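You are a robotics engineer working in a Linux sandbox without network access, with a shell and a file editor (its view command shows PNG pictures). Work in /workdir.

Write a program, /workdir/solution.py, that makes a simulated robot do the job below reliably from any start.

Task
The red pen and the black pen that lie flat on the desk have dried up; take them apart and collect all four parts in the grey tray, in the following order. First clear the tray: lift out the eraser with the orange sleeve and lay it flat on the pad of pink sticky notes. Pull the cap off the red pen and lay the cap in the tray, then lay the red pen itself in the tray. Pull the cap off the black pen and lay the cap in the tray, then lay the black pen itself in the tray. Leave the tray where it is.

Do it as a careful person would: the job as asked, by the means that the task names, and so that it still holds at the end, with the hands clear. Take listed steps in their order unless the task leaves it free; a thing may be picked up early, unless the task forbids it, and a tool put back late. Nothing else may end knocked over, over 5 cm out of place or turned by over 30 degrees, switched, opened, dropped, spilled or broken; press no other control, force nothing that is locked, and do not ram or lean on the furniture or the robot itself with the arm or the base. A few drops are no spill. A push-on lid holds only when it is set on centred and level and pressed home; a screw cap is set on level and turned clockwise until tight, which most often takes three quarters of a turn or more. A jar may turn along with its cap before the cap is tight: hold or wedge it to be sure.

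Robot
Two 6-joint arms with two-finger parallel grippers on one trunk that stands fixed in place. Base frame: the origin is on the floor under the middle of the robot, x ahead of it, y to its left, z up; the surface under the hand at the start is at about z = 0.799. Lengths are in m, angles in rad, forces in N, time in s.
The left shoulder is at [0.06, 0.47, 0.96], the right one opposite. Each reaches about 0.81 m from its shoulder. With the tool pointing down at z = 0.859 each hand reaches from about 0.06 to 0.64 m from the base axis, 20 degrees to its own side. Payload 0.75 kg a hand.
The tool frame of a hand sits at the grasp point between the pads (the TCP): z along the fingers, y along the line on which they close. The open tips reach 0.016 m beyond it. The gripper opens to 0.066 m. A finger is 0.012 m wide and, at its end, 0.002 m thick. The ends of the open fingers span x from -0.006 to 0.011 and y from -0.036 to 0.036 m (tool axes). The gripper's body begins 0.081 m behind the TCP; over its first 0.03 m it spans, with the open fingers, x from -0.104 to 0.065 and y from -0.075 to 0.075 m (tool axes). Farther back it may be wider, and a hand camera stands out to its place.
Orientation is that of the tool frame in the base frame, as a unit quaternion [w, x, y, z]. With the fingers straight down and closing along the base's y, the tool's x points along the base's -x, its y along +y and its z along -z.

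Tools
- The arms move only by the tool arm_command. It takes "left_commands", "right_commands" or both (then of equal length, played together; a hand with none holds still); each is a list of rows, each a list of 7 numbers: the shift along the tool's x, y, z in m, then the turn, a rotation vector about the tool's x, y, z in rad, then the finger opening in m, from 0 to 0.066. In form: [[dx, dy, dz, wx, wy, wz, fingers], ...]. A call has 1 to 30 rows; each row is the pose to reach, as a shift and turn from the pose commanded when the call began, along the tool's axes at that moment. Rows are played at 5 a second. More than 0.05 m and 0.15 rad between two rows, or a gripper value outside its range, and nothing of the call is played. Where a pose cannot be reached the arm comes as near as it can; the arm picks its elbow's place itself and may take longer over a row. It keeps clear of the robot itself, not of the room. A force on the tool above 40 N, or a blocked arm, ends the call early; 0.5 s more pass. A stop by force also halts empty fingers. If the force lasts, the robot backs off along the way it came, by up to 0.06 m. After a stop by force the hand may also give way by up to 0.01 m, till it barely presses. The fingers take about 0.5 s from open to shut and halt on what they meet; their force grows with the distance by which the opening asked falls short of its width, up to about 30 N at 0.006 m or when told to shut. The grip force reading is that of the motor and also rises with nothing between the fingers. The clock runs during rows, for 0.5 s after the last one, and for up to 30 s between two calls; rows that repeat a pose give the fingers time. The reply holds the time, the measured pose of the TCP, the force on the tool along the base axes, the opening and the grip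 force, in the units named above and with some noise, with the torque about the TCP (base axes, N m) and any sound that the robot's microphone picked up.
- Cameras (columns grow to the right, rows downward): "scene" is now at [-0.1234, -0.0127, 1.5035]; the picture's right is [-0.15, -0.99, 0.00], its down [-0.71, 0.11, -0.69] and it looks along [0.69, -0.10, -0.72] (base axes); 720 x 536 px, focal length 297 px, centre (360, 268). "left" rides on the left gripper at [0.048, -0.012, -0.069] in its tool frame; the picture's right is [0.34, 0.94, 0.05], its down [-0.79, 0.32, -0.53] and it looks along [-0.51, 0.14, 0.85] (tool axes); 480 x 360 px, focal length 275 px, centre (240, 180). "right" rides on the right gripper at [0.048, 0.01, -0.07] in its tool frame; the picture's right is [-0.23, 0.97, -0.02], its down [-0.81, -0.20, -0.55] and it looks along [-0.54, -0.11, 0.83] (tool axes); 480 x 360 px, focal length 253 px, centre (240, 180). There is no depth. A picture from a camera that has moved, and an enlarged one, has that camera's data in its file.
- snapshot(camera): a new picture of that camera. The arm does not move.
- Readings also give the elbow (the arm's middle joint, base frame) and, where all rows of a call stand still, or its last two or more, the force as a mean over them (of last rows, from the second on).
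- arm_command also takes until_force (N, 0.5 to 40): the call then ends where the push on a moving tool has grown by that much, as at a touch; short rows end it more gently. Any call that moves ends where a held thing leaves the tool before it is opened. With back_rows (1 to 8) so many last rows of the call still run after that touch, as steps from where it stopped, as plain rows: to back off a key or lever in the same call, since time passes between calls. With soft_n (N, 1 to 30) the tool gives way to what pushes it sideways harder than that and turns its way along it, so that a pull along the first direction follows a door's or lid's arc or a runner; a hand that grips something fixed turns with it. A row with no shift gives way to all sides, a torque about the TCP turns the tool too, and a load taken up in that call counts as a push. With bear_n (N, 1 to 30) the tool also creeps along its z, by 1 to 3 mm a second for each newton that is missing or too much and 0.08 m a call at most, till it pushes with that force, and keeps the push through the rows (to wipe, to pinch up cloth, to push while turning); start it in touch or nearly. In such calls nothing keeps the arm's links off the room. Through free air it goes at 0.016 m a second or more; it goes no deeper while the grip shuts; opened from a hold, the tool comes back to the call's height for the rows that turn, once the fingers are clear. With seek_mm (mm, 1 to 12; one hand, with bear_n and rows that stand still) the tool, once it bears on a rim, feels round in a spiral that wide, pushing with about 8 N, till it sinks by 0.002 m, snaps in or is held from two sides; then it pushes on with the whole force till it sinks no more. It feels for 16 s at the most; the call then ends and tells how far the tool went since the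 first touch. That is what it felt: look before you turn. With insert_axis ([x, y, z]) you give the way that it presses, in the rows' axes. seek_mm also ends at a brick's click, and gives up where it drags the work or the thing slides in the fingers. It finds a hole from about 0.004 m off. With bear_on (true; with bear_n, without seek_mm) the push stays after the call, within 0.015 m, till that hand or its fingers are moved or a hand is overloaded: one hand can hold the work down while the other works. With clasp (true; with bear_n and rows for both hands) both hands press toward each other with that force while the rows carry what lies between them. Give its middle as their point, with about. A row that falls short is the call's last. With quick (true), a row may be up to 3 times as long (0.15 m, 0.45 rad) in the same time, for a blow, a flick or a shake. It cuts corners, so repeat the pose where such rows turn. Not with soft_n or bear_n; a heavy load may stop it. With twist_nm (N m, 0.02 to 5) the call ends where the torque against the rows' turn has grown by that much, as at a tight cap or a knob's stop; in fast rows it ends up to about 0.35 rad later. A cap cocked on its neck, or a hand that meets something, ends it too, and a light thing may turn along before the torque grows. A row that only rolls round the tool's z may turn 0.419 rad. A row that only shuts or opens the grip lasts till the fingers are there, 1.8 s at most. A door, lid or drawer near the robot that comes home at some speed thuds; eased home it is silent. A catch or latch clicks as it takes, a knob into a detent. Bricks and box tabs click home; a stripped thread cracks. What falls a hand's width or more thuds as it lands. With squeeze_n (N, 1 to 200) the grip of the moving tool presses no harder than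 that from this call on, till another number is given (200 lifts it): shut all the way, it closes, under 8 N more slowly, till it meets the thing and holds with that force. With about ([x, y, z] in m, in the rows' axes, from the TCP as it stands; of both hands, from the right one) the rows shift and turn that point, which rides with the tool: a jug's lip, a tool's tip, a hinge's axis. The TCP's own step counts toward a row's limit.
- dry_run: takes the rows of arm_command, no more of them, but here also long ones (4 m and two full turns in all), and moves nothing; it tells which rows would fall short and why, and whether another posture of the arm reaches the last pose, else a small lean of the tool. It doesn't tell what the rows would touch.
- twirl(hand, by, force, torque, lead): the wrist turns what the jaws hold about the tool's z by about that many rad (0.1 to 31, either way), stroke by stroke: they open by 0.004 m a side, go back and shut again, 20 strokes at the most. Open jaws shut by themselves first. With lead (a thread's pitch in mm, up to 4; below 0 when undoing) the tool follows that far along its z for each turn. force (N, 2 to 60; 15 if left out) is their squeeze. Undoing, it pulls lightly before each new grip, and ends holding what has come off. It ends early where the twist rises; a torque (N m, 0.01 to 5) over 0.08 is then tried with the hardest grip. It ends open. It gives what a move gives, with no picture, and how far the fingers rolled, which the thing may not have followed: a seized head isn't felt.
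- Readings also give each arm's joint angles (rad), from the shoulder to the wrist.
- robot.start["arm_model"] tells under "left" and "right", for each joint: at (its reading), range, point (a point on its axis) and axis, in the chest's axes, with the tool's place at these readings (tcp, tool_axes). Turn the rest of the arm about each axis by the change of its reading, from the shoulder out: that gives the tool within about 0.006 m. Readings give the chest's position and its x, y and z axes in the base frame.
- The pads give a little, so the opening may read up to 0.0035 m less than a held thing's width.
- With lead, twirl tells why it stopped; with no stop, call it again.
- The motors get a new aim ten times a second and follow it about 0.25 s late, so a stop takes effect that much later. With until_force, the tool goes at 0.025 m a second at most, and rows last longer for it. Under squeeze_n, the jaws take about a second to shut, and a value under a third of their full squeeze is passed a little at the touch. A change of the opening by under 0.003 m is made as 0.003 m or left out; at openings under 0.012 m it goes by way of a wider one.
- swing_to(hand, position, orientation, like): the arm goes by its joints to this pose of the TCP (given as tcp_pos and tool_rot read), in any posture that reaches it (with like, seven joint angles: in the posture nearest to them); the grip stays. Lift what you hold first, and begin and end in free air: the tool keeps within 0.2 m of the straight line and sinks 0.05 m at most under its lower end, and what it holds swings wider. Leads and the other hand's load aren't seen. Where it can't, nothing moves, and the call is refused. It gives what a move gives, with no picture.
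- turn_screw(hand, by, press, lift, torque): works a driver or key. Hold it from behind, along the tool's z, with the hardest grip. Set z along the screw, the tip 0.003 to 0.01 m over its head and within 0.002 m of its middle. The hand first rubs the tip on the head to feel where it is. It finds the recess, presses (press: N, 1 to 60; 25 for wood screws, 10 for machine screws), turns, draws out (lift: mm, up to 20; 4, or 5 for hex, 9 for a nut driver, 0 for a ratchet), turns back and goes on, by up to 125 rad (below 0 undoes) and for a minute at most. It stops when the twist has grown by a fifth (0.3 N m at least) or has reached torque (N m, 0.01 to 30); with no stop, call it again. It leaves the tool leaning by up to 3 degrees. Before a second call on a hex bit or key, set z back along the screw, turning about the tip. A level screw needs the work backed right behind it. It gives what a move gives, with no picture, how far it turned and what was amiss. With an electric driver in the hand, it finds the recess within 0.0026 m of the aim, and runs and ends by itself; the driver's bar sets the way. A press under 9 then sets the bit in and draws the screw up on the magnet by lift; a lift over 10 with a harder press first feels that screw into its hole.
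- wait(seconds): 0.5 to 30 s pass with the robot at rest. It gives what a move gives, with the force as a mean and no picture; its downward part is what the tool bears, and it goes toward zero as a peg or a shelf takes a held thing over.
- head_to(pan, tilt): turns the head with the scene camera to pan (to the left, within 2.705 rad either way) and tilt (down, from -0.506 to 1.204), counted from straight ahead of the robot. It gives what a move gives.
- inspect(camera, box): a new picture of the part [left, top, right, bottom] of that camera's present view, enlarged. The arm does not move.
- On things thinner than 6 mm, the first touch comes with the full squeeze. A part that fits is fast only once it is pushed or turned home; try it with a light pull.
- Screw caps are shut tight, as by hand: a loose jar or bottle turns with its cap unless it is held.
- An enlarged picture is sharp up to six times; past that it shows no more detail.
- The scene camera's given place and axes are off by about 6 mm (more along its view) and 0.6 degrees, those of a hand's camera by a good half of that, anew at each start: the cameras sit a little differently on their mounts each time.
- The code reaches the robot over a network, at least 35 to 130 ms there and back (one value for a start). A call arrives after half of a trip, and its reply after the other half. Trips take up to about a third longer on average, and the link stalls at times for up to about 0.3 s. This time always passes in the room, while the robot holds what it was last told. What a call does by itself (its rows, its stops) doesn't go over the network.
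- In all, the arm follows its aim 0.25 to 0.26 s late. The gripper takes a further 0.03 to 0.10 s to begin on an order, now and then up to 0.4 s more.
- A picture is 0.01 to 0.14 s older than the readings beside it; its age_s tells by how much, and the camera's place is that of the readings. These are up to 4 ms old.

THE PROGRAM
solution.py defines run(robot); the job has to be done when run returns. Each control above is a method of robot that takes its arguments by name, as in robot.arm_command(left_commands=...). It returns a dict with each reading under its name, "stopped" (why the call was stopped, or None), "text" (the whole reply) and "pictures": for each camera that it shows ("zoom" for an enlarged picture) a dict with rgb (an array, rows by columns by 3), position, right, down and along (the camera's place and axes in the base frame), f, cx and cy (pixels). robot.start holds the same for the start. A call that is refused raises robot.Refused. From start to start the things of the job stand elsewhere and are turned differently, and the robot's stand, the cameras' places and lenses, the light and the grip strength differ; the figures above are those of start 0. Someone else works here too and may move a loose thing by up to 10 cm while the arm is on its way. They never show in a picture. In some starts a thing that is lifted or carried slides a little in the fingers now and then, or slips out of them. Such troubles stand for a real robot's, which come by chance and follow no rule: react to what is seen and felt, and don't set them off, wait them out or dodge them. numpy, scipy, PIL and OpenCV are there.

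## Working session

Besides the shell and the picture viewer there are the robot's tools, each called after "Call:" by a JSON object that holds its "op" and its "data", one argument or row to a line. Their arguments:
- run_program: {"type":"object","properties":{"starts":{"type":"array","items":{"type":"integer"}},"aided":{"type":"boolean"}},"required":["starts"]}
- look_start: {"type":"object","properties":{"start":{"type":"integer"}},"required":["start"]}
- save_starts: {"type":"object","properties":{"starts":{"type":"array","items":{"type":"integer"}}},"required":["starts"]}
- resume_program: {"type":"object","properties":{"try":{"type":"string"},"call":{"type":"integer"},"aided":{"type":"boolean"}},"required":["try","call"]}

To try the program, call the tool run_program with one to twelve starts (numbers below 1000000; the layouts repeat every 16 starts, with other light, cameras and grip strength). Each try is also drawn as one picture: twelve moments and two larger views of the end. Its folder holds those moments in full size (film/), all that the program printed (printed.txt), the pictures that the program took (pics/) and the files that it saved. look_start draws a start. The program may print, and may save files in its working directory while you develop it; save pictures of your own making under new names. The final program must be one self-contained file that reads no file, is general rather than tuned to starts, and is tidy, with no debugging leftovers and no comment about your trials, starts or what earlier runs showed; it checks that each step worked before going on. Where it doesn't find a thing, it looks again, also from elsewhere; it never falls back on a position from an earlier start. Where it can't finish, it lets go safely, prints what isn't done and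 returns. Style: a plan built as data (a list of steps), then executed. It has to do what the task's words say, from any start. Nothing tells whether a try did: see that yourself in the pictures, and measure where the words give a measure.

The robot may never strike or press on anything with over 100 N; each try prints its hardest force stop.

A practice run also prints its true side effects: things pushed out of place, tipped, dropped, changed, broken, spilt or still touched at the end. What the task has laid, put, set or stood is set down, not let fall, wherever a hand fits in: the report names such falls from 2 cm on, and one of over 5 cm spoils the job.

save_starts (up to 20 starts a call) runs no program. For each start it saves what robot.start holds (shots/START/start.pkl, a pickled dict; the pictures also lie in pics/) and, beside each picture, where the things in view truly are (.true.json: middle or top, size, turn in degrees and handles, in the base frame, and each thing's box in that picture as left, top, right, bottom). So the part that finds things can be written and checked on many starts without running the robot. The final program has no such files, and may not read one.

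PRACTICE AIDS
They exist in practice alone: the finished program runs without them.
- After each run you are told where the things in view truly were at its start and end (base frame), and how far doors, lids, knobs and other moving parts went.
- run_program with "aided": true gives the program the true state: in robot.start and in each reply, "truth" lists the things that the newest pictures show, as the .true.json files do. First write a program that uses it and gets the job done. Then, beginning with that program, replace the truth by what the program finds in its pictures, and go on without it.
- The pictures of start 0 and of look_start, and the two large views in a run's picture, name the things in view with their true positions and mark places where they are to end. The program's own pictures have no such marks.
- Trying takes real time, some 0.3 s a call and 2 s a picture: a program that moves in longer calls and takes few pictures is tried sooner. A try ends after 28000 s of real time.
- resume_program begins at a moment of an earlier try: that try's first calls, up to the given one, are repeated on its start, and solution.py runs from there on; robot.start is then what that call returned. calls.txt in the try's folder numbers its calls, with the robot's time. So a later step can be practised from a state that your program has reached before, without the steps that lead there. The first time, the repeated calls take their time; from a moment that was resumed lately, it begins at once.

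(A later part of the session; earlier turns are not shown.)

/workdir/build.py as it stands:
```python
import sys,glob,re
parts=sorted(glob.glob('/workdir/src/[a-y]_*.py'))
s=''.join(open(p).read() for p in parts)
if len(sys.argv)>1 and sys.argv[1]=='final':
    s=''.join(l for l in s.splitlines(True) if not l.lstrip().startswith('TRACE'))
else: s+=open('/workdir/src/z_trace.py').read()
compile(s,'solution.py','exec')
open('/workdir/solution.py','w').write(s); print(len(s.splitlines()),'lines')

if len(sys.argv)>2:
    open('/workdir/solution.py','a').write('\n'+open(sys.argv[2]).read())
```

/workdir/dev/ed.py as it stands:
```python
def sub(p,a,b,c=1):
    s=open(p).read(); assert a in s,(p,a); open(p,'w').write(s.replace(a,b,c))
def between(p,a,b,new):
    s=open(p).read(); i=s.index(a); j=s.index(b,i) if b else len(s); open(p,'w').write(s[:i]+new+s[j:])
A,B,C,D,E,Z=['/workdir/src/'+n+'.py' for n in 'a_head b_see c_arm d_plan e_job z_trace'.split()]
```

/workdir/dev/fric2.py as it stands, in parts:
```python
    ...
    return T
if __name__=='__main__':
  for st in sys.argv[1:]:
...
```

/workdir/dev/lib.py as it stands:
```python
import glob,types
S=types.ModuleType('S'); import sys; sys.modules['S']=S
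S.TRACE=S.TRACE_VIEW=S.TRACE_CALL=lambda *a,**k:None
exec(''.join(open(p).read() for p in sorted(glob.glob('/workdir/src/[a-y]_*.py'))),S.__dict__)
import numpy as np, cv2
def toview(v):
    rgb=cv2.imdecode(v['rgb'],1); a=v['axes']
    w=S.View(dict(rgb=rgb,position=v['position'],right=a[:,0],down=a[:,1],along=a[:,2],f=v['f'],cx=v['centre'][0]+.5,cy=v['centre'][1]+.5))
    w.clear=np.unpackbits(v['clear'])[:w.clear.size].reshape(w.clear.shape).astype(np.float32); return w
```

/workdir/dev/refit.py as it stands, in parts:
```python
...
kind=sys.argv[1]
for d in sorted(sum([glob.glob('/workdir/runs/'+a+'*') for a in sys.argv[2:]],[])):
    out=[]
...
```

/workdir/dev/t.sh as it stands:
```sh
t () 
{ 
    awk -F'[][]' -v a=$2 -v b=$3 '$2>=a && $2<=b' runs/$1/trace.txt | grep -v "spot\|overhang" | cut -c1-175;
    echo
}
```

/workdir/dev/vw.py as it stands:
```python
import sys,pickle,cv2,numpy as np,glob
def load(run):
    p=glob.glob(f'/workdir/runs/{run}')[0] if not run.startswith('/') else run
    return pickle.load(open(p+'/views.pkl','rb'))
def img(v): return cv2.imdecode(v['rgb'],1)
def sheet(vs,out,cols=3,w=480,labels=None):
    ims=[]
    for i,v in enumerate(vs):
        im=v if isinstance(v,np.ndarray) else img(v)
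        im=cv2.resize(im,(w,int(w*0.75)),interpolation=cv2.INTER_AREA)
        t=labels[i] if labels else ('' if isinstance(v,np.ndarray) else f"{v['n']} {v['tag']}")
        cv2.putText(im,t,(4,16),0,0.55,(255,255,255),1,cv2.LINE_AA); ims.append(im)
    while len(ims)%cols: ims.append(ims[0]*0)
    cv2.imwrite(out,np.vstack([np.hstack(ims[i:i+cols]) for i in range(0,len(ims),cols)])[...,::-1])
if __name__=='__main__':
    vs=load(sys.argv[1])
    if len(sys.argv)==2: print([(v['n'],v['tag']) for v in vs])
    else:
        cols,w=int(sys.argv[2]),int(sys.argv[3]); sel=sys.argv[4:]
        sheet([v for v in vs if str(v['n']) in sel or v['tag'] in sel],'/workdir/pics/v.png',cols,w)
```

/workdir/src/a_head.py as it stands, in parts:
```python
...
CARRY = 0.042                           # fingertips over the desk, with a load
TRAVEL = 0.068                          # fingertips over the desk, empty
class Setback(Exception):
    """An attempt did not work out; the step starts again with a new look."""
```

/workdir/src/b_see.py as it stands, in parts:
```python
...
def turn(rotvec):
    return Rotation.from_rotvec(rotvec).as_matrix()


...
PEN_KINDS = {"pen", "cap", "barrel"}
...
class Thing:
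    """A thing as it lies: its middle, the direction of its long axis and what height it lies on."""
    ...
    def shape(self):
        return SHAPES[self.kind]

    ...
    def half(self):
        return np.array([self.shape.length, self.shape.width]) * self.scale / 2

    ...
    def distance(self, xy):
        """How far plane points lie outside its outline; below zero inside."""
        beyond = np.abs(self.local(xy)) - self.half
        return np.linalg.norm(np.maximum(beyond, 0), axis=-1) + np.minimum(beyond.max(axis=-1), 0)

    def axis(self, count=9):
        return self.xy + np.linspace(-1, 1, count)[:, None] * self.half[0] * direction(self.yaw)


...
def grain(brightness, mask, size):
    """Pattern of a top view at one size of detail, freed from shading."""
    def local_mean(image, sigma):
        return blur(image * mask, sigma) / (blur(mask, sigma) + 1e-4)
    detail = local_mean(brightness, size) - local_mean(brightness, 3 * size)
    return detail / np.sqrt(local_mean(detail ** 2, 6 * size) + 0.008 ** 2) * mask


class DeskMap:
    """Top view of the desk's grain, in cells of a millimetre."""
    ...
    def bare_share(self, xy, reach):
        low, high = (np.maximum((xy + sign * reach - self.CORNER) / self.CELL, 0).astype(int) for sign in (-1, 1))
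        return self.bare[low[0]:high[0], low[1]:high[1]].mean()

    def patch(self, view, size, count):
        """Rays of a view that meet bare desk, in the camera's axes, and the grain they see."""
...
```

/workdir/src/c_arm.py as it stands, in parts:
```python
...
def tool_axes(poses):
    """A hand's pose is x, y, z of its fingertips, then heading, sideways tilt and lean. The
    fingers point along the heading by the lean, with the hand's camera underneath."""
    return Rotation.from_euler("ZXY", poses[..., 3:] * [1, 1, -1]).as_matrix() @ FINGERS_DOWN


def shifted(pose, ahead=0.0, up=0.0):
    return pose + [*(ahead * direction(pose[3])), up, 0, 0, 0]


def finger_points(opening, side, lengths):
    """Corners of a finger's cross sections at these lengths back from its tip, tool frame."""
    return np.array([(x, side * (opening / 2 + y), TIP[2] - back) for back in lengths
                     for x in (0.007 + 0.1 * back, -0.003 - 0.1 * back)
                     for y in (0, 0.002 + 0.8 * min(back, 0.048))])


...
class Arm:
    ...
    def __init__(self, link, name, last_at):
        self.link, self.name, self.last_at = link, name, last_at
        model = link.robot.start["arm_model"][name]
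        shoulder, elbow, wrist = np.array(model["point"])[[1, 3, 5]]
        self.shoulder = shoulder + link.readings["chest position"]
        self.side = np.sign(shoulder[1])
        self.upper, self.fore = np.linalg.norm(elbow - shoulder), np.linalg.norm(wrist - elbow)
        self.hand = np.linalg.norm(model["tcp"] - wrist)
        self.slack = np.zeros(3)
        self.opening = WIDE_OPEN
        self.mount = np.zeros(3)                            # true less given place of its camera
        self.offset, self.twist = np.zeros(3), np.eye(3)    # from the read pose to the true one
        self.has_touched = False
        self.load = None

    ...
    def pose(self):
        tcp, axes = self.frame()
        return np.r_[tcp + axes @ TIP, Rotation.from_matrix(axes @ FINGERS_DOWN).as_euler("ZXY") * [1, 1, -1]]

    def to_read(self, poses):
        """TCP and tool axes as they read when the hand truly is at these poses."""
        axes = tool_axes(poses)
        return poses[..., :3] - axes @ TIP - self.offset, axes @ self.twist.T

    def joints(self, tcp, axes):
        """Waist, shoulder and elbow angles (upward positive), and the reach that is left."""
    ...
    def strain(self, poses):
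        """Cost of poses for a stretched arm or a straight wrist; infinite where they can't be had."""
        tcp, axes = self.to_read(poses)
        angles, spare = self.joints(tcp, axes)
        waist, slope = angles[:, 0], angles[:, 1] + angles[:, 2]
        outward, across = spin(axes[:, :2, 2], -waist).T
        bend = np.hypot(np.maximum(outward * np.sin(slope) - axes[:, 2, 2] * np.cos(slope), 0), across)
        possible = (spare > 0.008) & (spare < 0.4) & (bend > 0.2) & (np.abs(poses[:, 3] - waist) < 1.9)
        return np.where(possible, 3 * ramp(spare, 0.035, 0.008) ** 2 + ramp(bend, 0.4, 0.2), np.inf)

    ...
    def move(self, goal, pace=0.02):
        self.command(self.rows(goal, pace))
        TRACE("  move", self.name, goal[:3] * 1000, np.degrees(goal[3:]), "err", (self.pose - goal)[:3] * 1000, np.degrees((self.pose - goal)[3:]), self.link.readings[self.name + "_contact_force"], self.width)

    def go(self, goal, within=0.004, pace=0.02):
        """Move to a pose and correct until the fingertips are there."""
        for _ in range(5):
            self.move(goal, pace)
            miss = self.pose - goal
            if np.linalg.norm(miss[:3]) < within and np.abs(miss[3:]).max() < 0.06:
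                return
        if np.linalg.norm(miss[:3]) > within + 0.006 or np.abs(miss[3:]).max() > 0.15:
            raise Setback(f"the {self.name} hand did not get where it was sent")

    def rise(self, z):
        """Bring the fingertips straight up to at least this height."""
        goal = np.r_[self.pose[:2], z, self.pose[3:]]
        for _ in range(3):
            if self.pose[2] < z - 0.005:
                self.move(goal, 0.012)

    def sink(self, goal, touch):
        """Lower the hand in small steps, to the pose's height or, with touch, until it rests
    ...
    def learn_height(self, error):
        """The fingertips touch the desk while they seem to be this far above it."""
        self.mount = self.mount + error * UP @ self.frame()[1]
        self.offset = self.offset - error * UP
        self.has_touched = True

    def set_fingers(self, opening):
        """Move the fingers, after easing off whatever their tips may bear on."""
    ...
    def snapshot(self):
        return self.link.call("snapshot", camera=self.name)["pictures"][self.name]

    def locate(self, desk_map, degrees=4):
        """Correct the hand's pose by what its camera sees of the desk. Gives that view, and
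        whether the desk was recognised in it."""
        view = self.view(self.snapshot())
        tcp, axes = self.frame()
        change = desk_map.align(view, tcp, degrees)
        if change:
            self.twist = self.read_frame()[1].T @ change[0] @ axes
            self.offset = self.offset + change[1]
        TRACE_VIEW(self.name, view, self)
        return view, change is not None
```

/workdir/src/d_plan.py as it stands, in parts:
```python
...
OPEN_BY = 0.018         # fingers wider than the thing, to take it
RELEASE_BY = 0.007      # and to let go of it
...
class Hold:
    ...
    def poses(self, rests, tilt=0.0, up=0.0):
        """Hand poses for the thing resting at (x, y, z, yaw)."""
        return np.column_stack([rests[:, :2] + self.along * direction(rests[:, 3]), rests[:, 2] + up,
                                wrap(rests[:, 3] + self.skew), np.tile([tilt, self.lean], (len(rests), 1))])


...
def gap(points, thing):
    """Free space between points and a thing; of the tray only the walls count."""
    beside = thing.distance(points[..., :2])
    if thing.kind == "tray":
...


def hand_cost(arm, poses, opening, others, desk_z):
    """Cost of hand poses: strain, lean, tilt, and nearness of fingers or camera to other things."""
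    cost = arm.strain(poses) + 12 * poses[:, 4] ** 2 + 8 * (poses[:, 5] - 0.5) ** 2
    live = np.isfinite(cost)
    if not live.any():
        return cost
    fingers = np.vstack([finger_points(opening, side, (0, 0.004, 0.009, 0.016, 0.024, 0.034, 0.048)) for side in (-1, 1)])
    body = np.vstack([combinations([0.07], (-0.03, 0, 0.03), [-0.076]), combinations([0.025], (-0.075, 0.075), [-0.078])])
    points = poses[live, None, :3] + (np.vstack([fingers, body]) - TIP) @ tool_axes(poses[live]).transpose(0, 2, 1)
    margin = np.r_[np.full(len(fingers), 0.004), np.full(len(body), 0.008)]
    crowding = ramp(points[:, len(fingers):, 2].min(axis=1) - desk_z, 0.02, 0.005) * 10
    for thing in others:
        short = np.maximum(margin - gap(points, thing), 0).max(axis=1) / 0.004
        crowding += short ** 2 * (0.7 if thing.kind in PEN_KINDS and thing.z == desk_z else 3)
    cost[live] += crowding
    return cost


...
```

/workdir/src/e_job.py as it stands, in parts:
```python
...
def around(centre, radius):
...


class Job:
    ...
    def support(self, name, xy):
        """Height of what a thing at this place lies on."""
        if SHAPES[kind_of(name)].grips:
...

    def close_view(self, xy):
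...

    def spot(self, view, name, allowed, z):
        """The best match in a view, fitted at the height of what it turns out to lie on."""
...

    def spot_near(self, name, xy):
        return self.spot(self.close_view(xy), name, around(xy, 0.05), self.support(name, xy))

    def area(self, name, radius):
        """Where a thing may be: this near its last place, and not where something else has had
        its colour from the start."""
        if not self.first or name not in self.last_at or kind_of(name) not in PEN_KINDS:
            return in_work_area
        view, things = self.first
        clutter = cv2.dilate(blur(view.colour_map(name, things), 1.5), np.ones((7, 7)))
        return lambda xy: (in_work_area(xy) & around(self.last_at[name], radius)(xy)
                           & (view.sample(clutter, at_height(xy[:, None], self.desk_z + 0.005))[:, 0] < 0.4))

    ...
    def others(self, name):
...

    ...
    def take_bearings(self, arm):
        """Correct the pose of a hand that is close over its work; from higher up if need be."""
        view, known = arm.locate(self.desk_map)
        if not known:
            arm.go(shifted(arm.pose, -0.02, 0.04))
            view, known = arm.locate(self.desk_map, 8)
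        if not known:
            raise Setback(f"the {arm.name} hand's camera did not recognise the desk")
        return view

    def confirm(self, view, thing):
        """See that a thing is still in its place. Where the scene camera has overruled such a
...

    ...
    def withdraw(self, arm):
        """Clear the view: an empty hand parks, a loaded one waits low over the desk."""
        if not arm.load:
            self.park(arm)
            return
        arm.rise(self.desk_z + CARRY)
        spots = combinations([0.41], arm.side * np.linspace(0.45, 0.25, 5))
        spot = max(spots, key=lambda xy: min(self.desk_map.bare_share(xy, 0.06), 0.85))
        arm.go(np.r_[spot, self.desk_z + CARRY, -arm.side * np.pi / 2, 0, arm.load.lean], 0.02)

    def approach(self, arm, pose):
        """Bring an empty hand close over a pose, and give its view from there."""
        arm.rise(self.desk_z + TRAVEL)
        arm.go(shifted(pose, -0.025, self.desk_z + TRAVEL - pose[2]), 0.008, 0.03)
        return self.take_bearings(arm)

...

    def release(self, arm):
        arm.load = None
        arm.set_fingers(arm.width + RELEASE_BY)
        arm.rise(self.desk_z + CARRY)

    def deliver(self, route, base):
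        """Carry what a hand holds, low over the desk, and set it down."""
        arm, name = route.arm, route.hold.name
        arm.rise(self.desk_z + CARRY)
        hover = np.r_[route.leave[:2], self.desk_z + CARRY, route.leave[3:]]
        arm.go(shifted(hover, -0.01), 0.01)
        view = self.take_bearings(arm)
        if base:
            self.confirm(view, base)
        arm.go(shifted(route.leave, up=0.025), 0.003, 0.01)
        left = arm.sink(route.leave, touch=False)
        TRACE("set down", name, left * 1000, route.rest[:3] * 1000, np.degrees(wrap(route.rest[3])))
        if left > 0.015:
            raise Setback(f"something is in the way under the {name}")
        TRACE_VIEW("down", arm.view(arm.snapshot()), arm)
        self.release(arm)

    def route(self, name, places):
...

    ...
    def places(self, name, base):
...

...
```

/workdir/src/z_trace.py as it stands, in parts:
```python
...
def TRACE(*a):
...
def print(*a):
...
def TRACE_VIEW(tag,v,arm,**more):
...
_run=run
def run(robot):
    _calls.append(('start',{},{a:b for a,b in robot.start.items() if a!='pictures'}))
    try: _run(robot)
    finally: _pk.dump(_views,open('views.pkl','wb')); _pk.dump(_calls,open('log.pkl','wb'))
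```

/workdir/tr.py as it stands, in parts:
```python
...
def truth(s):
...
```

View /workdir/pics/v.png

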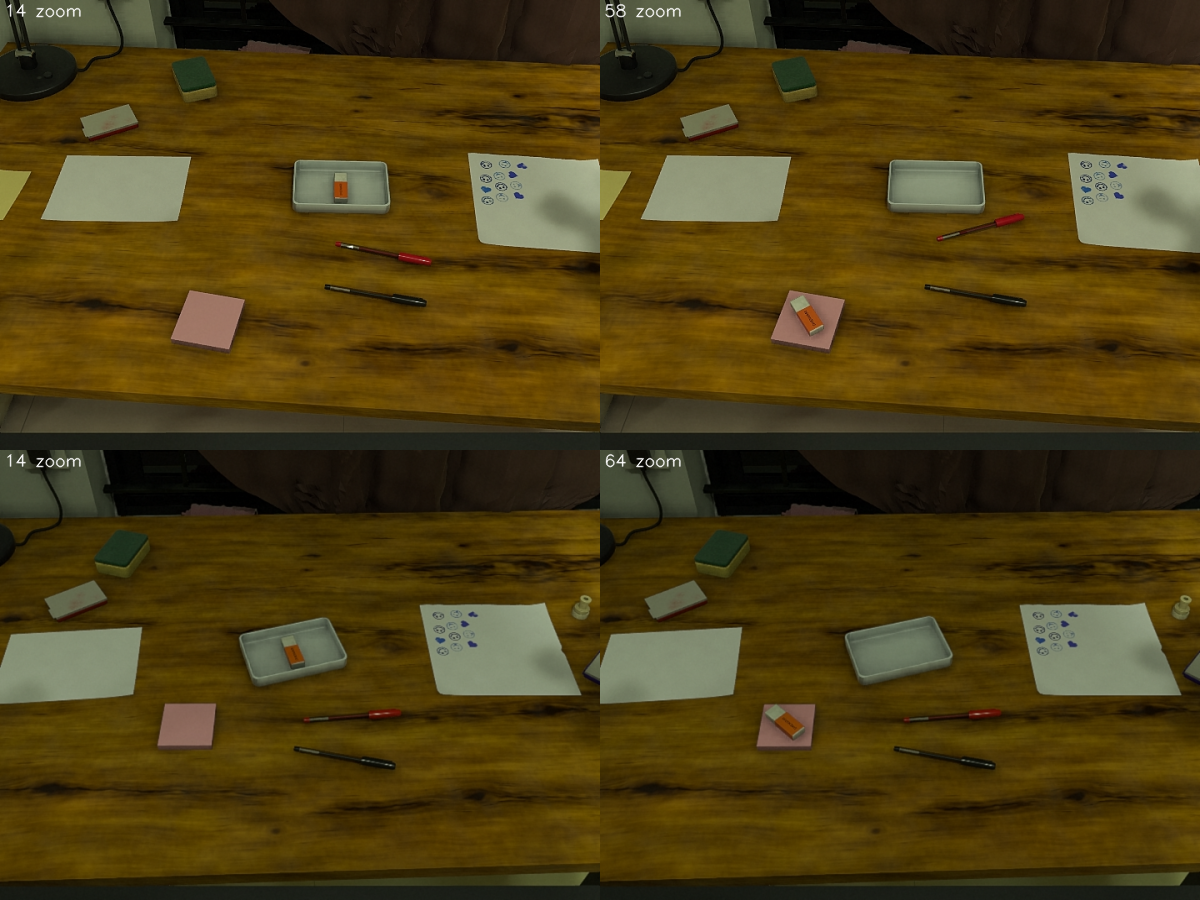

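```bash
cd /workdir && source dev/t.sh; grep "still there? eraser\|spot eraser" runs/016_start12/trace.txt | head -8;  grep "still there? eraser\|spot eraser" runs/016_start15/trace.txt | head -8; t 016_start15 30 38; python3 - <<'EOF'
import sys; sys.path.insert(0,'/workdir/dev')
from vw import *
a=[v for v in load('016_start12') if v['n'] in (32,35,44) and v['tag']!='check']+[v for v in load('016_start15') if v['n'] in (32,38,50) and v['tag']!='right' or v['n']==50]
sheet(a,'/workdir/pics/v.png',3,340)
EOF
```

```text
[16]    spot eraser (array([670.4,  73.2]), -2, 0.91, 1.0)
[16]    spot eraser (array([671. ,  73.3]), -2, 0.96, 1.0)
[35] still there? eraser 0.0 1.0
[39]    spot eraser (array([676.5,  43.2]), -2, 0.96, 1.0)
[44] still there? eraser 0.993 1.0
[46] still there? eraser 0.748 0.987
[76]    spot eraser (array([448.6, 166.4]), -4, 0.98, 1.0)
[132]    spot eraser (array([448.5, 166.4]), -5, 0.99, 1.0)
[16]    spot eraser (array([ 671.2, -112.8]), -10, 1.02, 0.98)
[16]    spot eraser (array([ 671.5, -113.1]), -10, 1.08, 1.0)
[32] still there? eraser 0.421 0.985
[38] still there? eraser 0.0 0.993
[44]    spot eraser (array([ 670.8, -113.2]), -10, 1.07, 1.0)
[83]    spot eraser (array([397.2, 114.9]), 27, 1.09, 1.0)
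[118]    spot eraser (array([397.1, 114.8]), 27, 1.09, 1.0)
[172]    spot eraser (array([397.1, 114.9]), 27, 1.09, 1.0)
[30]   move right [497.9 -50.3 866.3] [90.4  0.1 31.4] err [ 0.8 -0.2  0.1] [-0.1  0.  -0.2] [0.0, -0.1, -7.7] 0.042
[31]   move right [ 637.7 -110.3  866.3] [-2.5  6.  47. ] err [-0.6  1.   3.9] [0.1 0.5 0. ] [-17.3, -17.1, 0.5] 0.042
[32] align 0.55 [6.  3.  0.2] [-17.2  -1.3  14.3]
[32] still there? eraser 0.421 0.985
[33]   move right [ 662.7 -111.4  821.5] [-2.5  6.  47. ] err [0.7 1.6 4.9] [0.1 0.4 0.6] [-21.7, -18.2, 6.8] 0.042
[34]   move right [ 662.7 -111.4  821.5] [-2.5  6.  47. ] err [1.7 0.4 4.7] [0.2 0.4 0.3] [-21.4, -18.0, 6.8] 0.042
[35]   move right [ 662.7 -111.4  821.5] [-2.5  6.  47. ] err [ 2.3 -1.   4.8] [-0.4  0.1  0.6] [-8.5, -8.8, 8.5] 0.042
[36]   move right [ 662.7 -111.4  821.5] [-2.5  6.  47. ] err [ 2.6 -0.3  4.5] [-0.2  0.2  0.7] [18.3, 16.6, 9.6] 0.042
[37]   move right [ 662.7 -111.4  821.5] [-2.5  6.  47. ] err [0.3 2.5 4.2] [0.2 0.1 0.5] [-5.1, -6.3, 12.3] 0.042
[38] still there? eraser 0.0 0.993
[38] PRINT Trying to lay the eraser on the pad: the eraser is no longer where it was
```

View /workdir/pics/v.png

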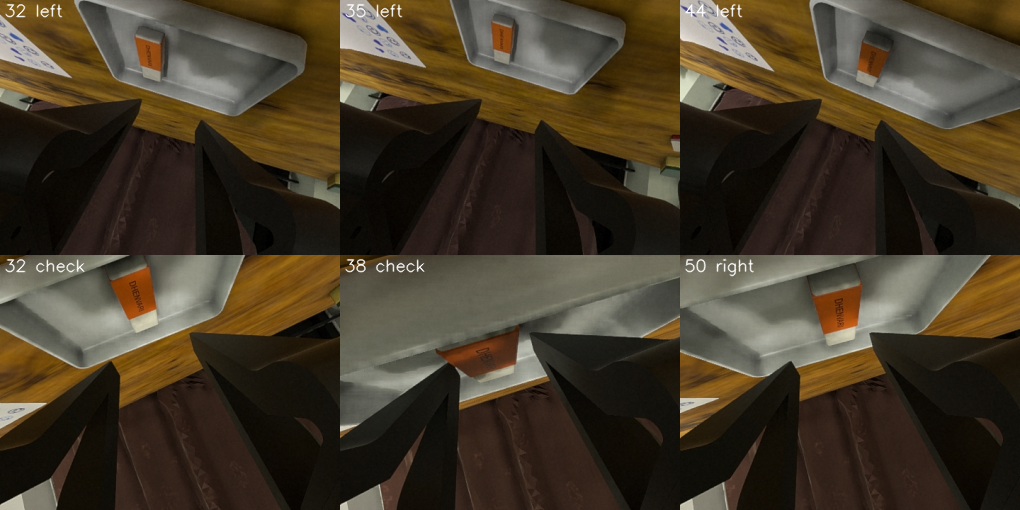

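```bash
cd /workdir && cat > dev/cond.py <<'EOF'
import sys,glob,re; sys.path[:0]=['/workdir/dev']
from lib import *; from vw import *
from scipy.ndimage import map_coordinates
from multiprocessing import Pool
np.set_printoptions(precision=1,suppress=True,linewidth=200)
def one(d):
    L=open(d+'/trace.txt').read().splitlines(); vs=load(d); out=[]
    z=[l for l in L if '] desk ' in l]
    if not z: return out
    z=float(z[0].split()[2])/1000; M=S.DeskMap(toview(vs[0]),z)
    for v in vs[3:]:
        if v['tag'] in('left','right'):
            w=toview(v); p=M.patch(w,2.5,5000)
            al=[l for l in L if l.startswith(f"[{v['n']}] align")][0]
            if p is None: out.append((99,d[-11:],al,0,0)); continue
            rays,seen=p; world=rays@w.axes.T; dist=np.linalg.norm(world,axis=1)
            pivot=v['frame'][0]
            def hits(c):
                R=S.turn(c[:3]); o=pivot+R@(w.position-pivot)+c[3:]; wd=world@R.T
                return o[:2]+wd[:,:2]*(z-o[2])/wd[:,2:]
            ex=lambda c: map_coordinates(M.grain[2.5],((hits(c)-M.CORNER)/M.CELL).T,order=1)
            J=np.column_stack([(ex(s)-ex(-s))/(2*s.sum()) for s in np.diag([.002]*3+[.0004]*3)])
            C=np.linalg.inv(J.T@J/len(J))
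            out.append((np.sqrt(np.trace(C[3:,3:]))*1000,d[-11:],al,np.degrees(v['pose'][3:]),round(float(M.bare_share(v['pose'][:2],0.06)),2)))
    return out
if __name__=='__main__':
    with Pool(8) as P: R=sum(P.map(one,sorted(sum([glob.glob('/workdir/runs/'+a+'*') for a in sys.argv[1:]],[]))),[])
    R.sort(key=lambda r:-r[0]); print(len(R),np.percentile([r[0] for r in R],[10,50,75,90]))
    for r in R[:32]: print('%.0f'%r[0],*r[1:])
EOF
nproc; python3 dev/cond.py 016 015
```

```text
2
224 [17.2 20.8 24.  27.5]
76 016_start15 [50] align failed [-1.9  5.5 46.2] 0.34
61 016_start15 [32] align 0.55 [6.  3.  0.2] [-17.2  -1.3  14.3] [-2.7 12.3 43.7] 0.48
53 016_start11 [36] align 0.88 [-1.4 -6.6 -2.4] [5.2 1.5 9.1] [14.  -2.9 48.4] 0.41
46 016_start14 [34] align 0.81 [ 0.  -6.9 -0.8] [ -1.  -13.2  11.1] [13.7 -7.  48.8] 0.52
45 016_start15 [53] align 0.88 [-6.2  1.2 -0.7] [ 15.8  -1.8 -24.4] [-2.5 -0.8 45. ] 0.38
39 /015_start8 [39] align 0.88 [ 2.3 -4.2  1.1] [ 2.8 -3.5  8.8] [-6.5  2.6 41.1] 0.4
36 016_start14 [195] align 0.79 [1.4 0.1 0.6] [ 1.8  2.7 -2.7] [-46.9   7.8  31.8] 0.24
36 016_start11 [34] align 0.22 [ 2.7  1.6 10.4] [ -0.2 -34.6  -1.4] [16.6  0.2 42. ] 0.31
36 016_start12 [35] align 0.84 [-0.2  3.1 -0.2] [-2.7  0.8 -8.4] [-10.2  -0.9  44.2] 0.52
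34 016_start14 [31] align failed [15.1 -5.3 42.3] 0.3
34 /015_start7 [41] align 0.83 [-5.4 -6.  -2.9] [ -8.3 -11.7  13.4] [-21.2  -2.9  44.1] 0.48
32 016_start14 [342] align 0.8 [-1.5 -2.4 -0.4] [-0.9 -6.6  7.4] [-47.8   9.3  45.5] 0.39
32 016_start10 [14] align 0.76 [ 1.1 -0.5 -3.6] [26.5 -2.5 -9.4] [36.2  0.1  0.6] 0.84
32 016_start12 [44] align 0.84 [ 0.2 -0.1  0.5] [0.4 0.5 0.6] [-9.4 -5.7 47. ] 0.35
29 /015_start8 [36] align 0.39 [ 6.4 -3.1 -1.5] [-10.  -15.1   4.5] [-8.  -0.1 37.2] 0.27
28 016_start15 [232] align 0.8 [ 1.5 -1.3 -0.1] [-3.7  1.6  3.6] [100.5  -1.2  33.4] 0.92
28 /016_start9 [31] align 0.86 [-1.6 -1.2 -1. ] [0.5 0.1 2.4] [ 3.4 -3.4 38.2] 0.29
28 016_start12 [32] align 0.29 [ 3.7  3.5 -1.5] [-3.4  1.8  5.4] [-10.   -0.2  47.5] 0.32
28 /015_start8 [325] align 0.91 [ 0.7 -1.7  1. ] [ 0.5 -3.   2.2] [-52.3   1.2  38.3] 0.35
28 016_start13 [140] align 0.54 [ 1.3  0.  -0.3] [-0.7  0.5 -0.4] [109.1  -0.6  38.2] 0.76
28 016_start14 [180] align 0.84 [-2.9 -2.5 -0.1] [-1.7 -5.3  7.1] [-53.4   0.5  35.5] 1.0
28 016_start15 [88] align 0.85 [4.3 0.1 0.9] [ 1.2 -3.  11. ] [87.1  0.4 36.5] 0.83
28 016_start13 [31] align 0.83 [-1.5  1.9 -0.5] [-1.3 -1.  -3.9] [-1.5 -1.2 35.5] 0.34
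27 016_start14 [104] align 0.72 [ 0.4  0.4 -0.3] [-0.5  0.7 -1.4] [-90.3  -0.7  35.4] 1.0
27 016_start13 [65] align 0.63 [-0.8 -1.2  2.7] [5.  7.8 4.9] [-68.6   1.   42.4] 0.86
27 /016_start3 [34] align 0.84 [ 0.5 -2.5  0.4] [ 4.6 -0.9  2.3] [-18.2   1.   44. ] 0.3
26 /016_start9 [189] align 0.83 [0.4 0.1 0.6] [1.9 2.9 1.1] [ 74.9 -16.4  33.7] 0.03
26 016_start14 [81] align 0.76 [-0.2  0.1 -0.6] [-0.7  0.4  0. ] [-90.6   0.6  32. ] 1.0
26 016_start10 [36] align 0.82 [1.7 0.2 1.6] [  7.  -13.5  -1.6] [ 3.4  1.9 41.9] 0.3
26 016_start11 [211] align 0.8 [0.6 1.  1.9] [-1.   0.9  1.8] [79.1  1.  36.3] 1.0
26 016_start14 [47] align 0.62 [-0.6  0.9 -1.5] [2.5 1.  0.5] [21.4 -1.2 41.2] 0.34
26 016_start15 [66] align 0.85 [-0.1 -0.5 -0.5] [0.7 4.1 0.4] [29.6 -1.2 48.8] 0.37
```

```bash
cd /workdir && grep "spot red barrel\|overhang red barrel\|set down\|STEP" runs/015_start7/trace.txt | cut -c1-150 | sed -n 5,22p; python3 - <<'EOF'
import sys; sys.path.insert(0,'/workdir/dev')
from vw import *
vs=load('015_start7')
a=[v for v in vs if 165<v['n']<203 and v['tag']!='check']
print([(v['n'],v['tag']) for v in a])
sheet(a[:4]+a[-3:-1],'/workdir/pics/v.png',3,420)
EOF
```

```text
[126] STEP ('lay', 'red cap', 'tray') 0 t 147.8
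[137] set down red cap 0.418 [557.3 -54.9 800.7] -139.117
[147]    spot red barrel (array([433.3, -89. ]), -81, 0.99, 0.82)
[148] overhang red barrel 98.208 [113.1 -90.2]
[148] STEP ('lay', 'red barrel', 'tray') 0 t 172.0
[160]    spot red barrel (array([453.2, -54.6]), 100, 0.96, 0.64)
[161] overhang red barrel 65.214 [-74.3  83. ]
[161] STEP ('lay', 'red barrel', 'tray') 1 t 187.7
[188] set down red barrel 3.318 [559.7 -13.  800.7] 45.817
[197]    spot red barrel (array([595.9,  15.6]), -142, 0.98, 0.51)
[197]    spot red barrel (array([548.6, -22.6]), 40, 0.94, 0.07)
[197]    spot red barrel (array([562.8, -13.8]), 38, 0.94, 0.39)
[198] overhang red barrel 23.546 [-37.5  28.1]
[198] STEP ('lay', 'red barrel', 'tray') 2 t 228.6
[208]    spot red barrel (array([597.4,  17. ]), -142, 0.94, 0.51)
[208]    spot red barrel (array([547. , -24.9]), -144, 0.94, 0.06)
[208]    spot red barrel (array([561.8, -12.8]), 41, 0.94, 0.42)
[209] overhang red barrel 23.439 [ 39.4 -29.4]
[(175, 'held'), (179, 'right'), (189, 'down'), (195, 'zoom'), (196, 'zoom'), (197, 'zoom'), (198, 'zoom'), (202, 'right')]
```

View /workdir/pics/v.png

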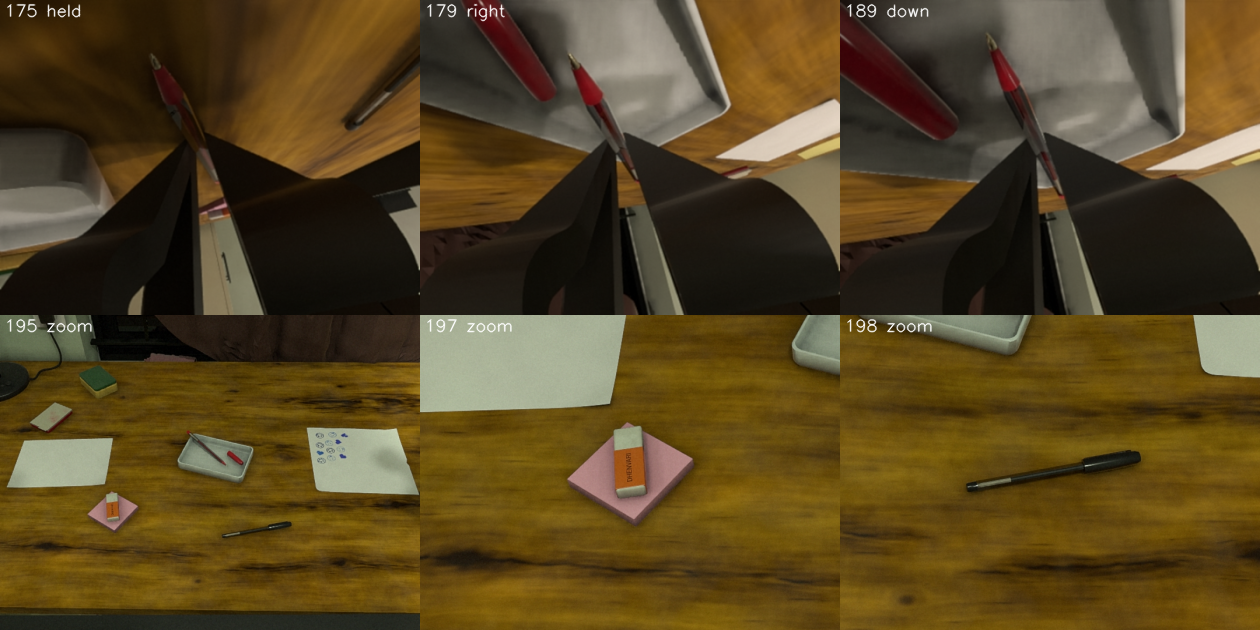

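```bash
cd /workdir && cp -r src dev/src_v2 && PYTHONPATH=dev python3 - <<'EOF'
from ed import *
# barrel flip
between(E,"    def spot_near(","    def area(",'''    def spot_near(self, name, xy):
        """The best match near a place. One that lies off the middle may be only part of the thing."""
        for _ in range(2):
            thing = self.spot(self.close_view(xy), name, around(xy, 0.05), self.support(name, xy))
            if not thing or np.linalg.norm(thing.xy - xy) < 0.015:
                break
            xy = thing.xy
        return thing

''')
# vantage + touch in place
between(E,"    def approach(","    def release(",'''    def approach(self, arm, pose, height):
        """Bring a hand to this height over the desk near a pose, far enough behind it for the
        camera to have bare desk close before it. Gives its view from there."""
        arm.rise(self.desk_z + height)
        stands = [shifted(pose, -back, self.desk_z + height - pose[2]) for back in (0.02, 0.04, 0.06, 0.08)]
        arm.go(max(stands, key=lambda stand: min(self.desk_map.bare_share(stand[:2], 0.05), 0.55)), 0.01, 0.025)
        return self.take_bearings(arm)

    def grasp(self, arm, hold, pose, thing):
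        """Take a thing from the desk with the fingertips on it. The tray or the pad they would
        drag along, so there they only touch once to learn its height."""
        arm.opening = hold.width + OPEN_BY
        self.confirm(self.approach(arm, pose, TRAVEL), thing)
        arm.come_over(pose, 0.017)
        self.confirm(arm.view(arm.snapshot()), thing)
        error = arm.sink(pose, touch=True)
        if error > 0.65 * thing.shape.height:
            raise Setback(f"the fingers came down on something beside the {hold.name}")
        arm.learn_height(error)
        if thing.z != self.desk_z:
            arm.move(shifted(arm.pose, up=0.014))
            arm.rise(pose[2] + 0.012)
            arm.sink(shifted(pose, up=0.3 * thing.shape.height), touch=False)
        arm.set_fingers(0)
        TRACE("grasped", hold, arm.width, self.link.readings[arm.name + "_gripper_force"], error * 1000, (arm.pose - pose)[:3] * 1000)
        if not 0.004 < arm.width < 1.5 * hold.width:
            arm.set_fingers(max(arm.width, hold.width) + RELEASE_BY)
            arm.learn_height(-error)
            raise Setback(f"the fingers did not close on the {hold.name}")
        arm.load = replace(hold, width=arm.width)
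        TRACE_VIEW("held", arm.view(arm.snapshot()), arm)

''')
sub(E,'''        arm.rise(self.desk_z + CARRY)
        hover = np.r_[route.leave[:2], self.desk_z + CARRY, route.leave[3:]]
        arm.go(shifted(hover, -0.01), 0.01)
        view = self.take_bearings(arm)
''','''        view = self.approach(arm, route.leave, CARRY)
''')
sub(E,"arm.go(shifted(route.leave, up=0.025), 0.003, 0.01)","arm.come_over(route.leave, 0.025)")
sub(E,"arm.go(shifted(arm.pose, -0.02, 0.04))","arm.go(shifted(arm.pose, -0.04, 0.015), 0.01)")
sub(E,"from higher up if need be","from farther back if need be")
sub(C,"degrees=4","degrees=6")
sub(C,"        self.has_touched = False\n","")
sub(C,"        self.has_touched = True\n","")
sub(C,"The fingertips touch the desk while they seem to be this far above it.","The fingertips touch a surface while they seem to be this far above it.")
sub(C,"    def rise(",'''    def come_over(self, pose, height):
        """Bring the fingertips to this height over a pose, steeply at the last."""
        if np.linalg.norm(self.pose[:2] - pose[:2]) > 0.035:
            self.move(shifted(pose, -0.01, max(self.pose[2] - pose[2] - 0.01, 0.038)), 0.015)
        self.go(shifted(pose, up=height), 0.003, 0.01)

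    def rise(''')
sub(C,"possible = (spare > 0.008) & (spare < 0.4) & (bend > 0.2) & (np.abs(poses[:, 3] - waist) < 1.9)",
"possible = ((spare > self.least_spare) & (spare < 0.4) & (angles[:, 1] > self.lowest + 0.04)\n                    & (bend > 0.2) & (np.abs(poses[:, 3] - waist) < 1.9))")
sub(C,"        self.slack = np.zeros(3)\n",'''        self.lowest = np.arcsin((elbow - shoulder)[2] / self.upper) + model["at"][1] - model["range"][1][1]
        self.least_spare = 0.008                            # reach that is to be left; grows where it fails
        self.slack = np.zeros(3)
''')
sub(C,'''            raise Setback(f"the {self.name} hand did not get''','''            if self.joints(*self.to_read(goal))[1] < self.least_spare + 0.01:
                self.least_spare += 0.006
            raise Setback(f"the {self.name} hand did not get''')
sub(D,"(0, 0.004, 0.009, 0.016, 0.024, 0.034, 0.048))","np.linspace(0, 0.048, 13))")
sub(D,'''        short = np.maximum(margin - gap(points, thing), 0).max(axis=1) / 0.004
        crowding += short ** 2 * (0.7 if thing.kind in PEN_KINDS and thing.z == desk_z else 3)''',
'''        short = np.maximum(margin + 0.003 * (thing.kind == "tray") - gap(points, thing), 0).max(axis=1) / 0.004
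        crowding += short ** 2 * (0.7 if thing.kind in PEN_KINDS and thing.z == desk_z else 2)''')
sub(Z,"    try: _run(robot)\n","    try: _run(robot); robot.head_to(pan=2.5,tilt=-0.4)\n")
EOF
cat dev/plan.py; time python3 dev/plan.py
```

```text
import sys,pickle,types,time; sys.path[:0]=['/workdir','/workdir/dev']
from lib import *; from tr import truth
def show(tag,r,job,tray=None):
    if r is None: return f'{tag} NONE'
    sp=[r.arm.joints(*r.arm.to_read(p))[1]*1000 for p in (r.take,r.leave)]
    s=f"{tag}:{r.arm.name[0]} c{r.cost:.1f} L{np.degrees(r.hold.lean):.0f} T{np.degrees(r.take[4]):.0f}/{np.degrees(r.leave[4]):.0f} sp{min(sp):.0f}"
    if tray:
        away=S.wrap(tray.yaw+np.pi/2,np.pi); l=S.spin(r.rest[:2]-tray.xy,-away)*1000
        s+=f" @{l[0]:.0f},{l[1]:.0f},{np.degrees(S.wrap(r.rest[3]-tray.yaw,np.pi)):.0f} up{(r.leave[2]-r.rest[2])*1000:.0f}"
    else: s+=f" sk{np.degrees(S.wrap(r.hold.skew,np.pi)):.0f}"
    return s
for s in range(16):
    st=pickle.load(open(f'/workdir/shots/{s}/start.pkl','rb')); t=truth(s)
    job=S.Job(types.SimpleNamespace(start=st))
    tr=t['grey stamp tray']; key=[k for k in tr if 'turn' in k or 'yaw' in k][0]
    job.desk_z=z=t['eraser']['centre'][2]-0.010
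    mk=lambda n,k,zz,add=0:S.Thing(n,np.array(t[k]['centre'][:2]),np.radians(t[k][key]+add),zz)
    tray=mk('tray','grey stamp tray',z,90)
    job.things={'tray':tray,'pad':mk('pad','pink sticky notes',z),'eraser':mk('eraser','eraser',z+0.004)}
    t0=time.time()
    out=[show('er',job.route('eraser',job.places('eraser',job.things['pad'])),job)]
    del job.things['eraser']
    for n in ('red cap','red barrel','black cap','black barrel'):
        job.things[n]=S.Thing(n,np.array([0.42,-0.02]),np.pi/2,z)
        r=job.route(n,job.places(n,tray)); out.append(show(n[0]+n.split()[1][0],r,job,tray))
        if r: job.things[n]=S.Thing(n,r.rest[:2],r.rest[3],r.rest[2])
    print(s,' | '.join(out),f'{time.time()-t0:.0f}s')
0 er:r c2.1 L42 T0/0 sp27 sk0 | rc:r c0.8 L37 T0/-9 sp31 @20,-40,-19 up4 | rb:r c1.4 L37 T0/-9 sp33 @9,-0,-19 up4 | bc:r c4.4 L42 T0/9 sp27 @-20,40,-34 up8 | bb:r c3.0 L37 T0/0 sp21 @-12,-0,-19 up6 2s
1 er:r c1.3 L37 T0/0 sp28 sk0 | rc:r c2.7 L37 T0/-18 sp30 @20,-40,-34 up5 | rb:r c4.1 L32 T0/-18 sp17 @9,0,-19 up9 | bc:l c3.7 L37 T0/9 sp22 @-16,40,-19 up8 | bb:r c4.6 L32 T0/-18 sp26 @-9,-0,-19 up14 2s
2 er:r c4.9 L42 T6/0 sp25 sk16 | rc:r c0.5 L32 T0/-9 sp44 @20,-40,-19 up4 | rb:r c0.8 L37 T0/-9 sp34 @9,-0,-19 up4 | bc:r c4.4 L42 T0/9 sp29 @-20,40,-34 up8 | bb:r c2.2 L37 T0/0 sp38 @-12,0,-19 up6 2s
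3 er:l c2.1 L42 T0/0 sp29 sk-8 | rc:l c1.8 L37 T0/9 sp23 @20,40,34 up4 | rb:l c3.5 L37 T0/9 sp19 @9,0,24 up4 | bc:r c3.5 L37 T0/-9 sp25 @-16,-40,19 up8 | bb:l c4.1 L37 T0/9 sp23 @-9,-0,24 up13 2s
4 er:r c1.0 L37 T0/0 sp31 sk0 | rc:r c0.4 L32 T0/-9 sp44 @20,-40,-19 up4 | rb:r c0.5 L32 T0/-9 sp33 @9,0,-19 up4 | bc:r c3.2 L37 T0/9 sp35 @-20,40,-34 up8 | bb:r c1.9 L32 T0/0 sp32 @-12,-0,-19 up6 2s
5 er:r c3.6 L47 T0/6 sp21 sk0 | rc:r c1.0 L32 T0/-9 sp32 @20,-40,-34 up4 | rb:r c1.2 L37 T0/-9 sp33 @9,0,-19 up4 | bc:r c4.0 L37 T0/9 sp21 @-20,40,-34 up8 | bb:r c2.9 L37 T0/0 sp22 @-12,0,-19 up6 2s
6 er:r c0.4 L32 T0/0 sp46 sk0 | rc:r c3.2 L37 T-9/-9 sp58 @20,-40,-19 up4 | rb:r c0.9 L25 T0/-9 sp38 @9,-0,-19 up4 | bc:r c5.1 L42 T-9/9 sp35 @-20,40,-19 up8 | bb:r c1.7 L25 T0/0 sp34 @-12,-0,-19 up6 1s
7 er:l c1.1 L37 T0/0 sp26 sk0 | rc:r c0.5 L32 T0/-9 sp61 @20,-40,-19 up4 | rb:r c0.5 L32 T0/-9 sp32 @9,-0,-19 up4 | bc:r c3.1 L37 T0/18 sp28 @-20,40,-34 up5 | bb:r c1.9 L32 T0/0 sp37 @-12,0,-19 up6 3s
8 er:l c1.3 L42 T0/0 sp30 sk0 | rc:l c2.0 L42 T0/9 sp32 @20,40,34 up4 | rb:l c3.5 L37 T0/18 sp22 @9,-0,19 up9 | bc:l c5.6 L42 T0/0 sp26 @-20,-40,34 up11 | bb:l c4.2 L42 T0/9 sp25 @-9,0,19 up13 1s
9 er:r c0.9 L37 T0/0 sp29 sk0 | rc:r c0.9 L37 T0/-9 sp28 @20,-40,-19 up4 | rb:r c1.3 L37 T0/-9 sp23 @9,-0,-19 up4 | bc:r c4.2 L42 T0/9 sp33 @-20,40,-34 up8 | bb:r c2.8 L37 T0/0 sp22 @-12,-0,-19 up6 2s
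10 er:r c2.8 L42 T6/0 sp30 sk8 | rc:r c0.5 L32 T0/-9 sp31 @20,-40,-19 up4 | rb:r c1.0 L37 T0/-9 sp27 @9,-0,-19 up4 | bc:r c4.4 L42 T0/9 sp29 @-20,40,-34 up8 | bb:r c2.3 L37 T0/0 sp29 @-12,-0,-19 up6 2s
11 er:r c1.6 L42 T0/0 sp29 sk0 | rc:l c0.5 L32 T0/9 sp51 @20,40,19 up4 | rb:l c0.8 L37 T0/9 sp38 @9,-0,19 up4 | bc:l c3.9 L42 T0/-9 sp22 @-20,-40,19 up8 | bb:l c1.5 L32 T0/0 sp27 @-12,-0,19 up6 3s
12 er:l c2.3 L42 T0/0 sp26 sk-8 | rc:l c2.0 L42 T0/9 sp33 @20,40,34 up4 | rb:l c3.8 L37 T0/9 sp17 @9,-0,24 up4 | bc:l c6.1 L42 T0/0 sp20 @-20,-40,34 up11 | bb:l c4.2 L42 T0/9 sp32 @-9,0,24 up13 1s
13 er:r c1.0 L37 T0/0 sp28 sk0 | rc:r c0.4 L32 T0/-9 sp47 @20,-40,-19 up4 | rb:r c0.4 L32 T0/-9 sp34 @9,-0,-19 up4 | bc:r c3.1 L37 T0/18 sp27 @-20,40,-34 up5 | bb:r c1.8 L32 T0/0 sp34 @-12,-0,-19 up6 2s
14 er:l c4.9 L47 T-6/0 sp20 sk-8 | rc:l c0.5 L32 T0/9 sp33 @20,40,19 up4 | rb:l c1.3 L37 T0/9 sp24 @9,-0,19 up4 | bc:l c5.1 L42 T0/-9 sp21 @-20,-40,34 up8 | bb:l c2.5 L37 T0/0 sp28 @-12,-0,19 up6 2s
15 er:r c2.9 L42 T6/0 sp29 sk8 | rc:r c0.8 L37 T0/-9 sp30 @20,-40,-19 up4 | rb:r c1.6 L37 T0/-9 sp29 @9,-0,-19 up4 | bc:r c5.1 L42 T0/9 sp23 @-24,40,-34 up13 | bb:r c2.8 L42 T0/0 sp30 @-12,-0,-19 up6 1s
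real	0m28.782s
user	0m28.292s
sys	0m0.663s
```

```bash
cd /workdir && cat > dev/layout.py <<'EOF'
import sys,pickle,types,time; sys.path[:0]=['/workdir','/workdir/dev']
from lib import *; from tr import truth
from multiprocessing import Pool
np.set_printoptions(precision=1,suppress=True,linewidth=200)
N=('red cap','red barrel','black cap','black barrel')
def ev(lay):
  S.TRAY_LAYOUT={n:np.array(l)/1000 for n,l in zip(N,lay)}; R=[]
  for s in range(16):
    st=pickle.load(open(f'/workdir/shots/{s}/start.pkl','rb')); t=truth(s)
    job=S.Job(types.SimpleNamespace(start=st))
    tr=t['grey stamp tray']; key=[k for k in tr if 'turn' in k or 'yaw' in k][0]
    job.desk_z=z=t['eraser']['centre'][2]-0.010
    tray=S.Thing('tray',np.array(tr['centre'][:2]),np.radians(tr[key]+90),z); job.things={'tray':tray}; row=[]
    for n in N:
        job.things[n]=S.Thing(n,np.array([0.40,-0.02]),np.pi/2,z)
        r=job.route(n,job.places(n,tray))
        pts=(np.vstack([S.finger_points(r.hold.width+S.RELEASE_BY,k,np.linspace(0,0.048,49)) for k in (-1,1)])-S.TIP)@S.tool_axes(r.leave).T+r.leave[:3]
        th=job.things[n]=S.Thing(n,r.rest[:2],r.rest[3],r.rest[2]); parts=[o for o in job.others(n) if o is not tray]
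        row.append([r.cost,S.gap(pts,tray).min()*1000,min([S.gap(pts,o).min()*1000 for o in parts],default=20),min([(o.distance(th.axis(21)).min()-th.half[1])*1000 for o in parts],default=20),-tray.distance(th.axis()).max()*1000-3,(r.leave[2]-r.rest[2])*1000])
    R.append(row)
  R=np.array(R)
  return f'{lay} cost {R[...,0].mean(0)} max {R[...,0].max(0)} wall {R[...,1].min(0)} {R[...,1].mean(0)}\n     finger-part {R[...,2].min(0)} part-part {R[...,3].min(0)} end {R[...,4].min(0)} up {R[...,5].max(0)}'
if __name__=='__main__':
  with Pool(2) as P:
    for o in P.map(ev,eval(sys.argv[1])): print(o)
EOF
python3 dev/layout.py "[((20,-40),(9,0),(-22,40),(-12,0)),((20,-40),(9,0),(-22,40),(-3,0)),((20,-40),(12,0),(-16,40),(3,0)),((20,-40),(12,0),(-16,40),(12,0)),((20,-40),(0,0),(24,10),(-14,0)),((20,-40),(-3,0),(-22,40),(12,0))]"
```

```text
((20, -40), (9, 0), (-22, 40), (-12, 0)) cost [1.  1.6 4.1 2.8] max [2.7 4.1 6.1 4.6] wall [4.4 4.7 3.  4.1] [6.6 6.6 4.1 5.2]
     finger-part [20.   1.7  5.7  2.4] part-part [20.   8.  24.4  5.2] end [10.2 10.5 10.2 10.5] up [ 5.4  8.8 13.  13.8]
((20, -40), (9, 0), (-22, 40), (-3, 0)) cost [1.  2.7 3.  3.2] max [2.7 5.7 4.3 5.6] wall [4.4 3.  2.1 3.7] [6.6 7.2 4.7 5.1]
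     finger-part [20.   1.5  5.7  1.9] part-part [20.   5.2 18.   3.4] end [10.2 10.5  9.1 10.5] up [ 5.4  8.8  8.  13.8]
((20, -40), (12, 0), (-16, 40), (3, 0)) cost [1.  4.1 2.3 4.3] max [2.9 6.6 3.5 6.1] wall [4.6 5.2 4.  3.3] [6.6 7.7 5.7 4.8]
     finger-part [20.   1.7  6.3 -0.5] part-part [20.   6.2 16.   2.6] end [10.2 10.5  9.1 10.5] up [ 5.4  8.8  5.4 13.8]
((20, -40), (12, 0), (-16, 40), (12, 0)) cost [1.  3.1 3.2 3.5] max [2.9 5.6 4.6 5. ] wall [4.6 4.  2.1 4.9] [6.6 5.2 4.4 9.9]
     finger-part [20.   4.   0.8  1.4] part-part [20.  24.7  3.8  6.2] end [10.2 10.5  9.7 10.5] up [ 5.4  7.7  8.  13.8]
((20, -40), (0, 0), (24, 10), (-14, 0)) cost [1.4 2.3 4.9 3.4] max [2.5 5.2 7.2 5.5] wall [4.7 4.5 6.1 4.1] [6.5 6.7 8.2 5.7]
     finger-part [20.   3.3  0.7  3.5] part-part [20.   7.7  3.9  6.2] end [12.9 10.5 10.2 10.5] up [ 4.   7.7 14.4 12.7]
((20, -40), (-3, 0), (-22, 40), (12, 0)) cost [1.  1.9 3.3 3.5] max [2.9 4.4 4.5 5. ] wall [4.6 4.  2.1 4.9] [6.6 5.2 4.5 9.9]
     finger-part [20.   4.   2.6  1.4] part-part [20.  24.7  3.8  6.2] end [10.2 10.5  9.4 10.5] up [ 5.4  7.7  8.  13.8]
```

```bash
cd /workdir && python3 build.py
```

```text
1357 lines
```

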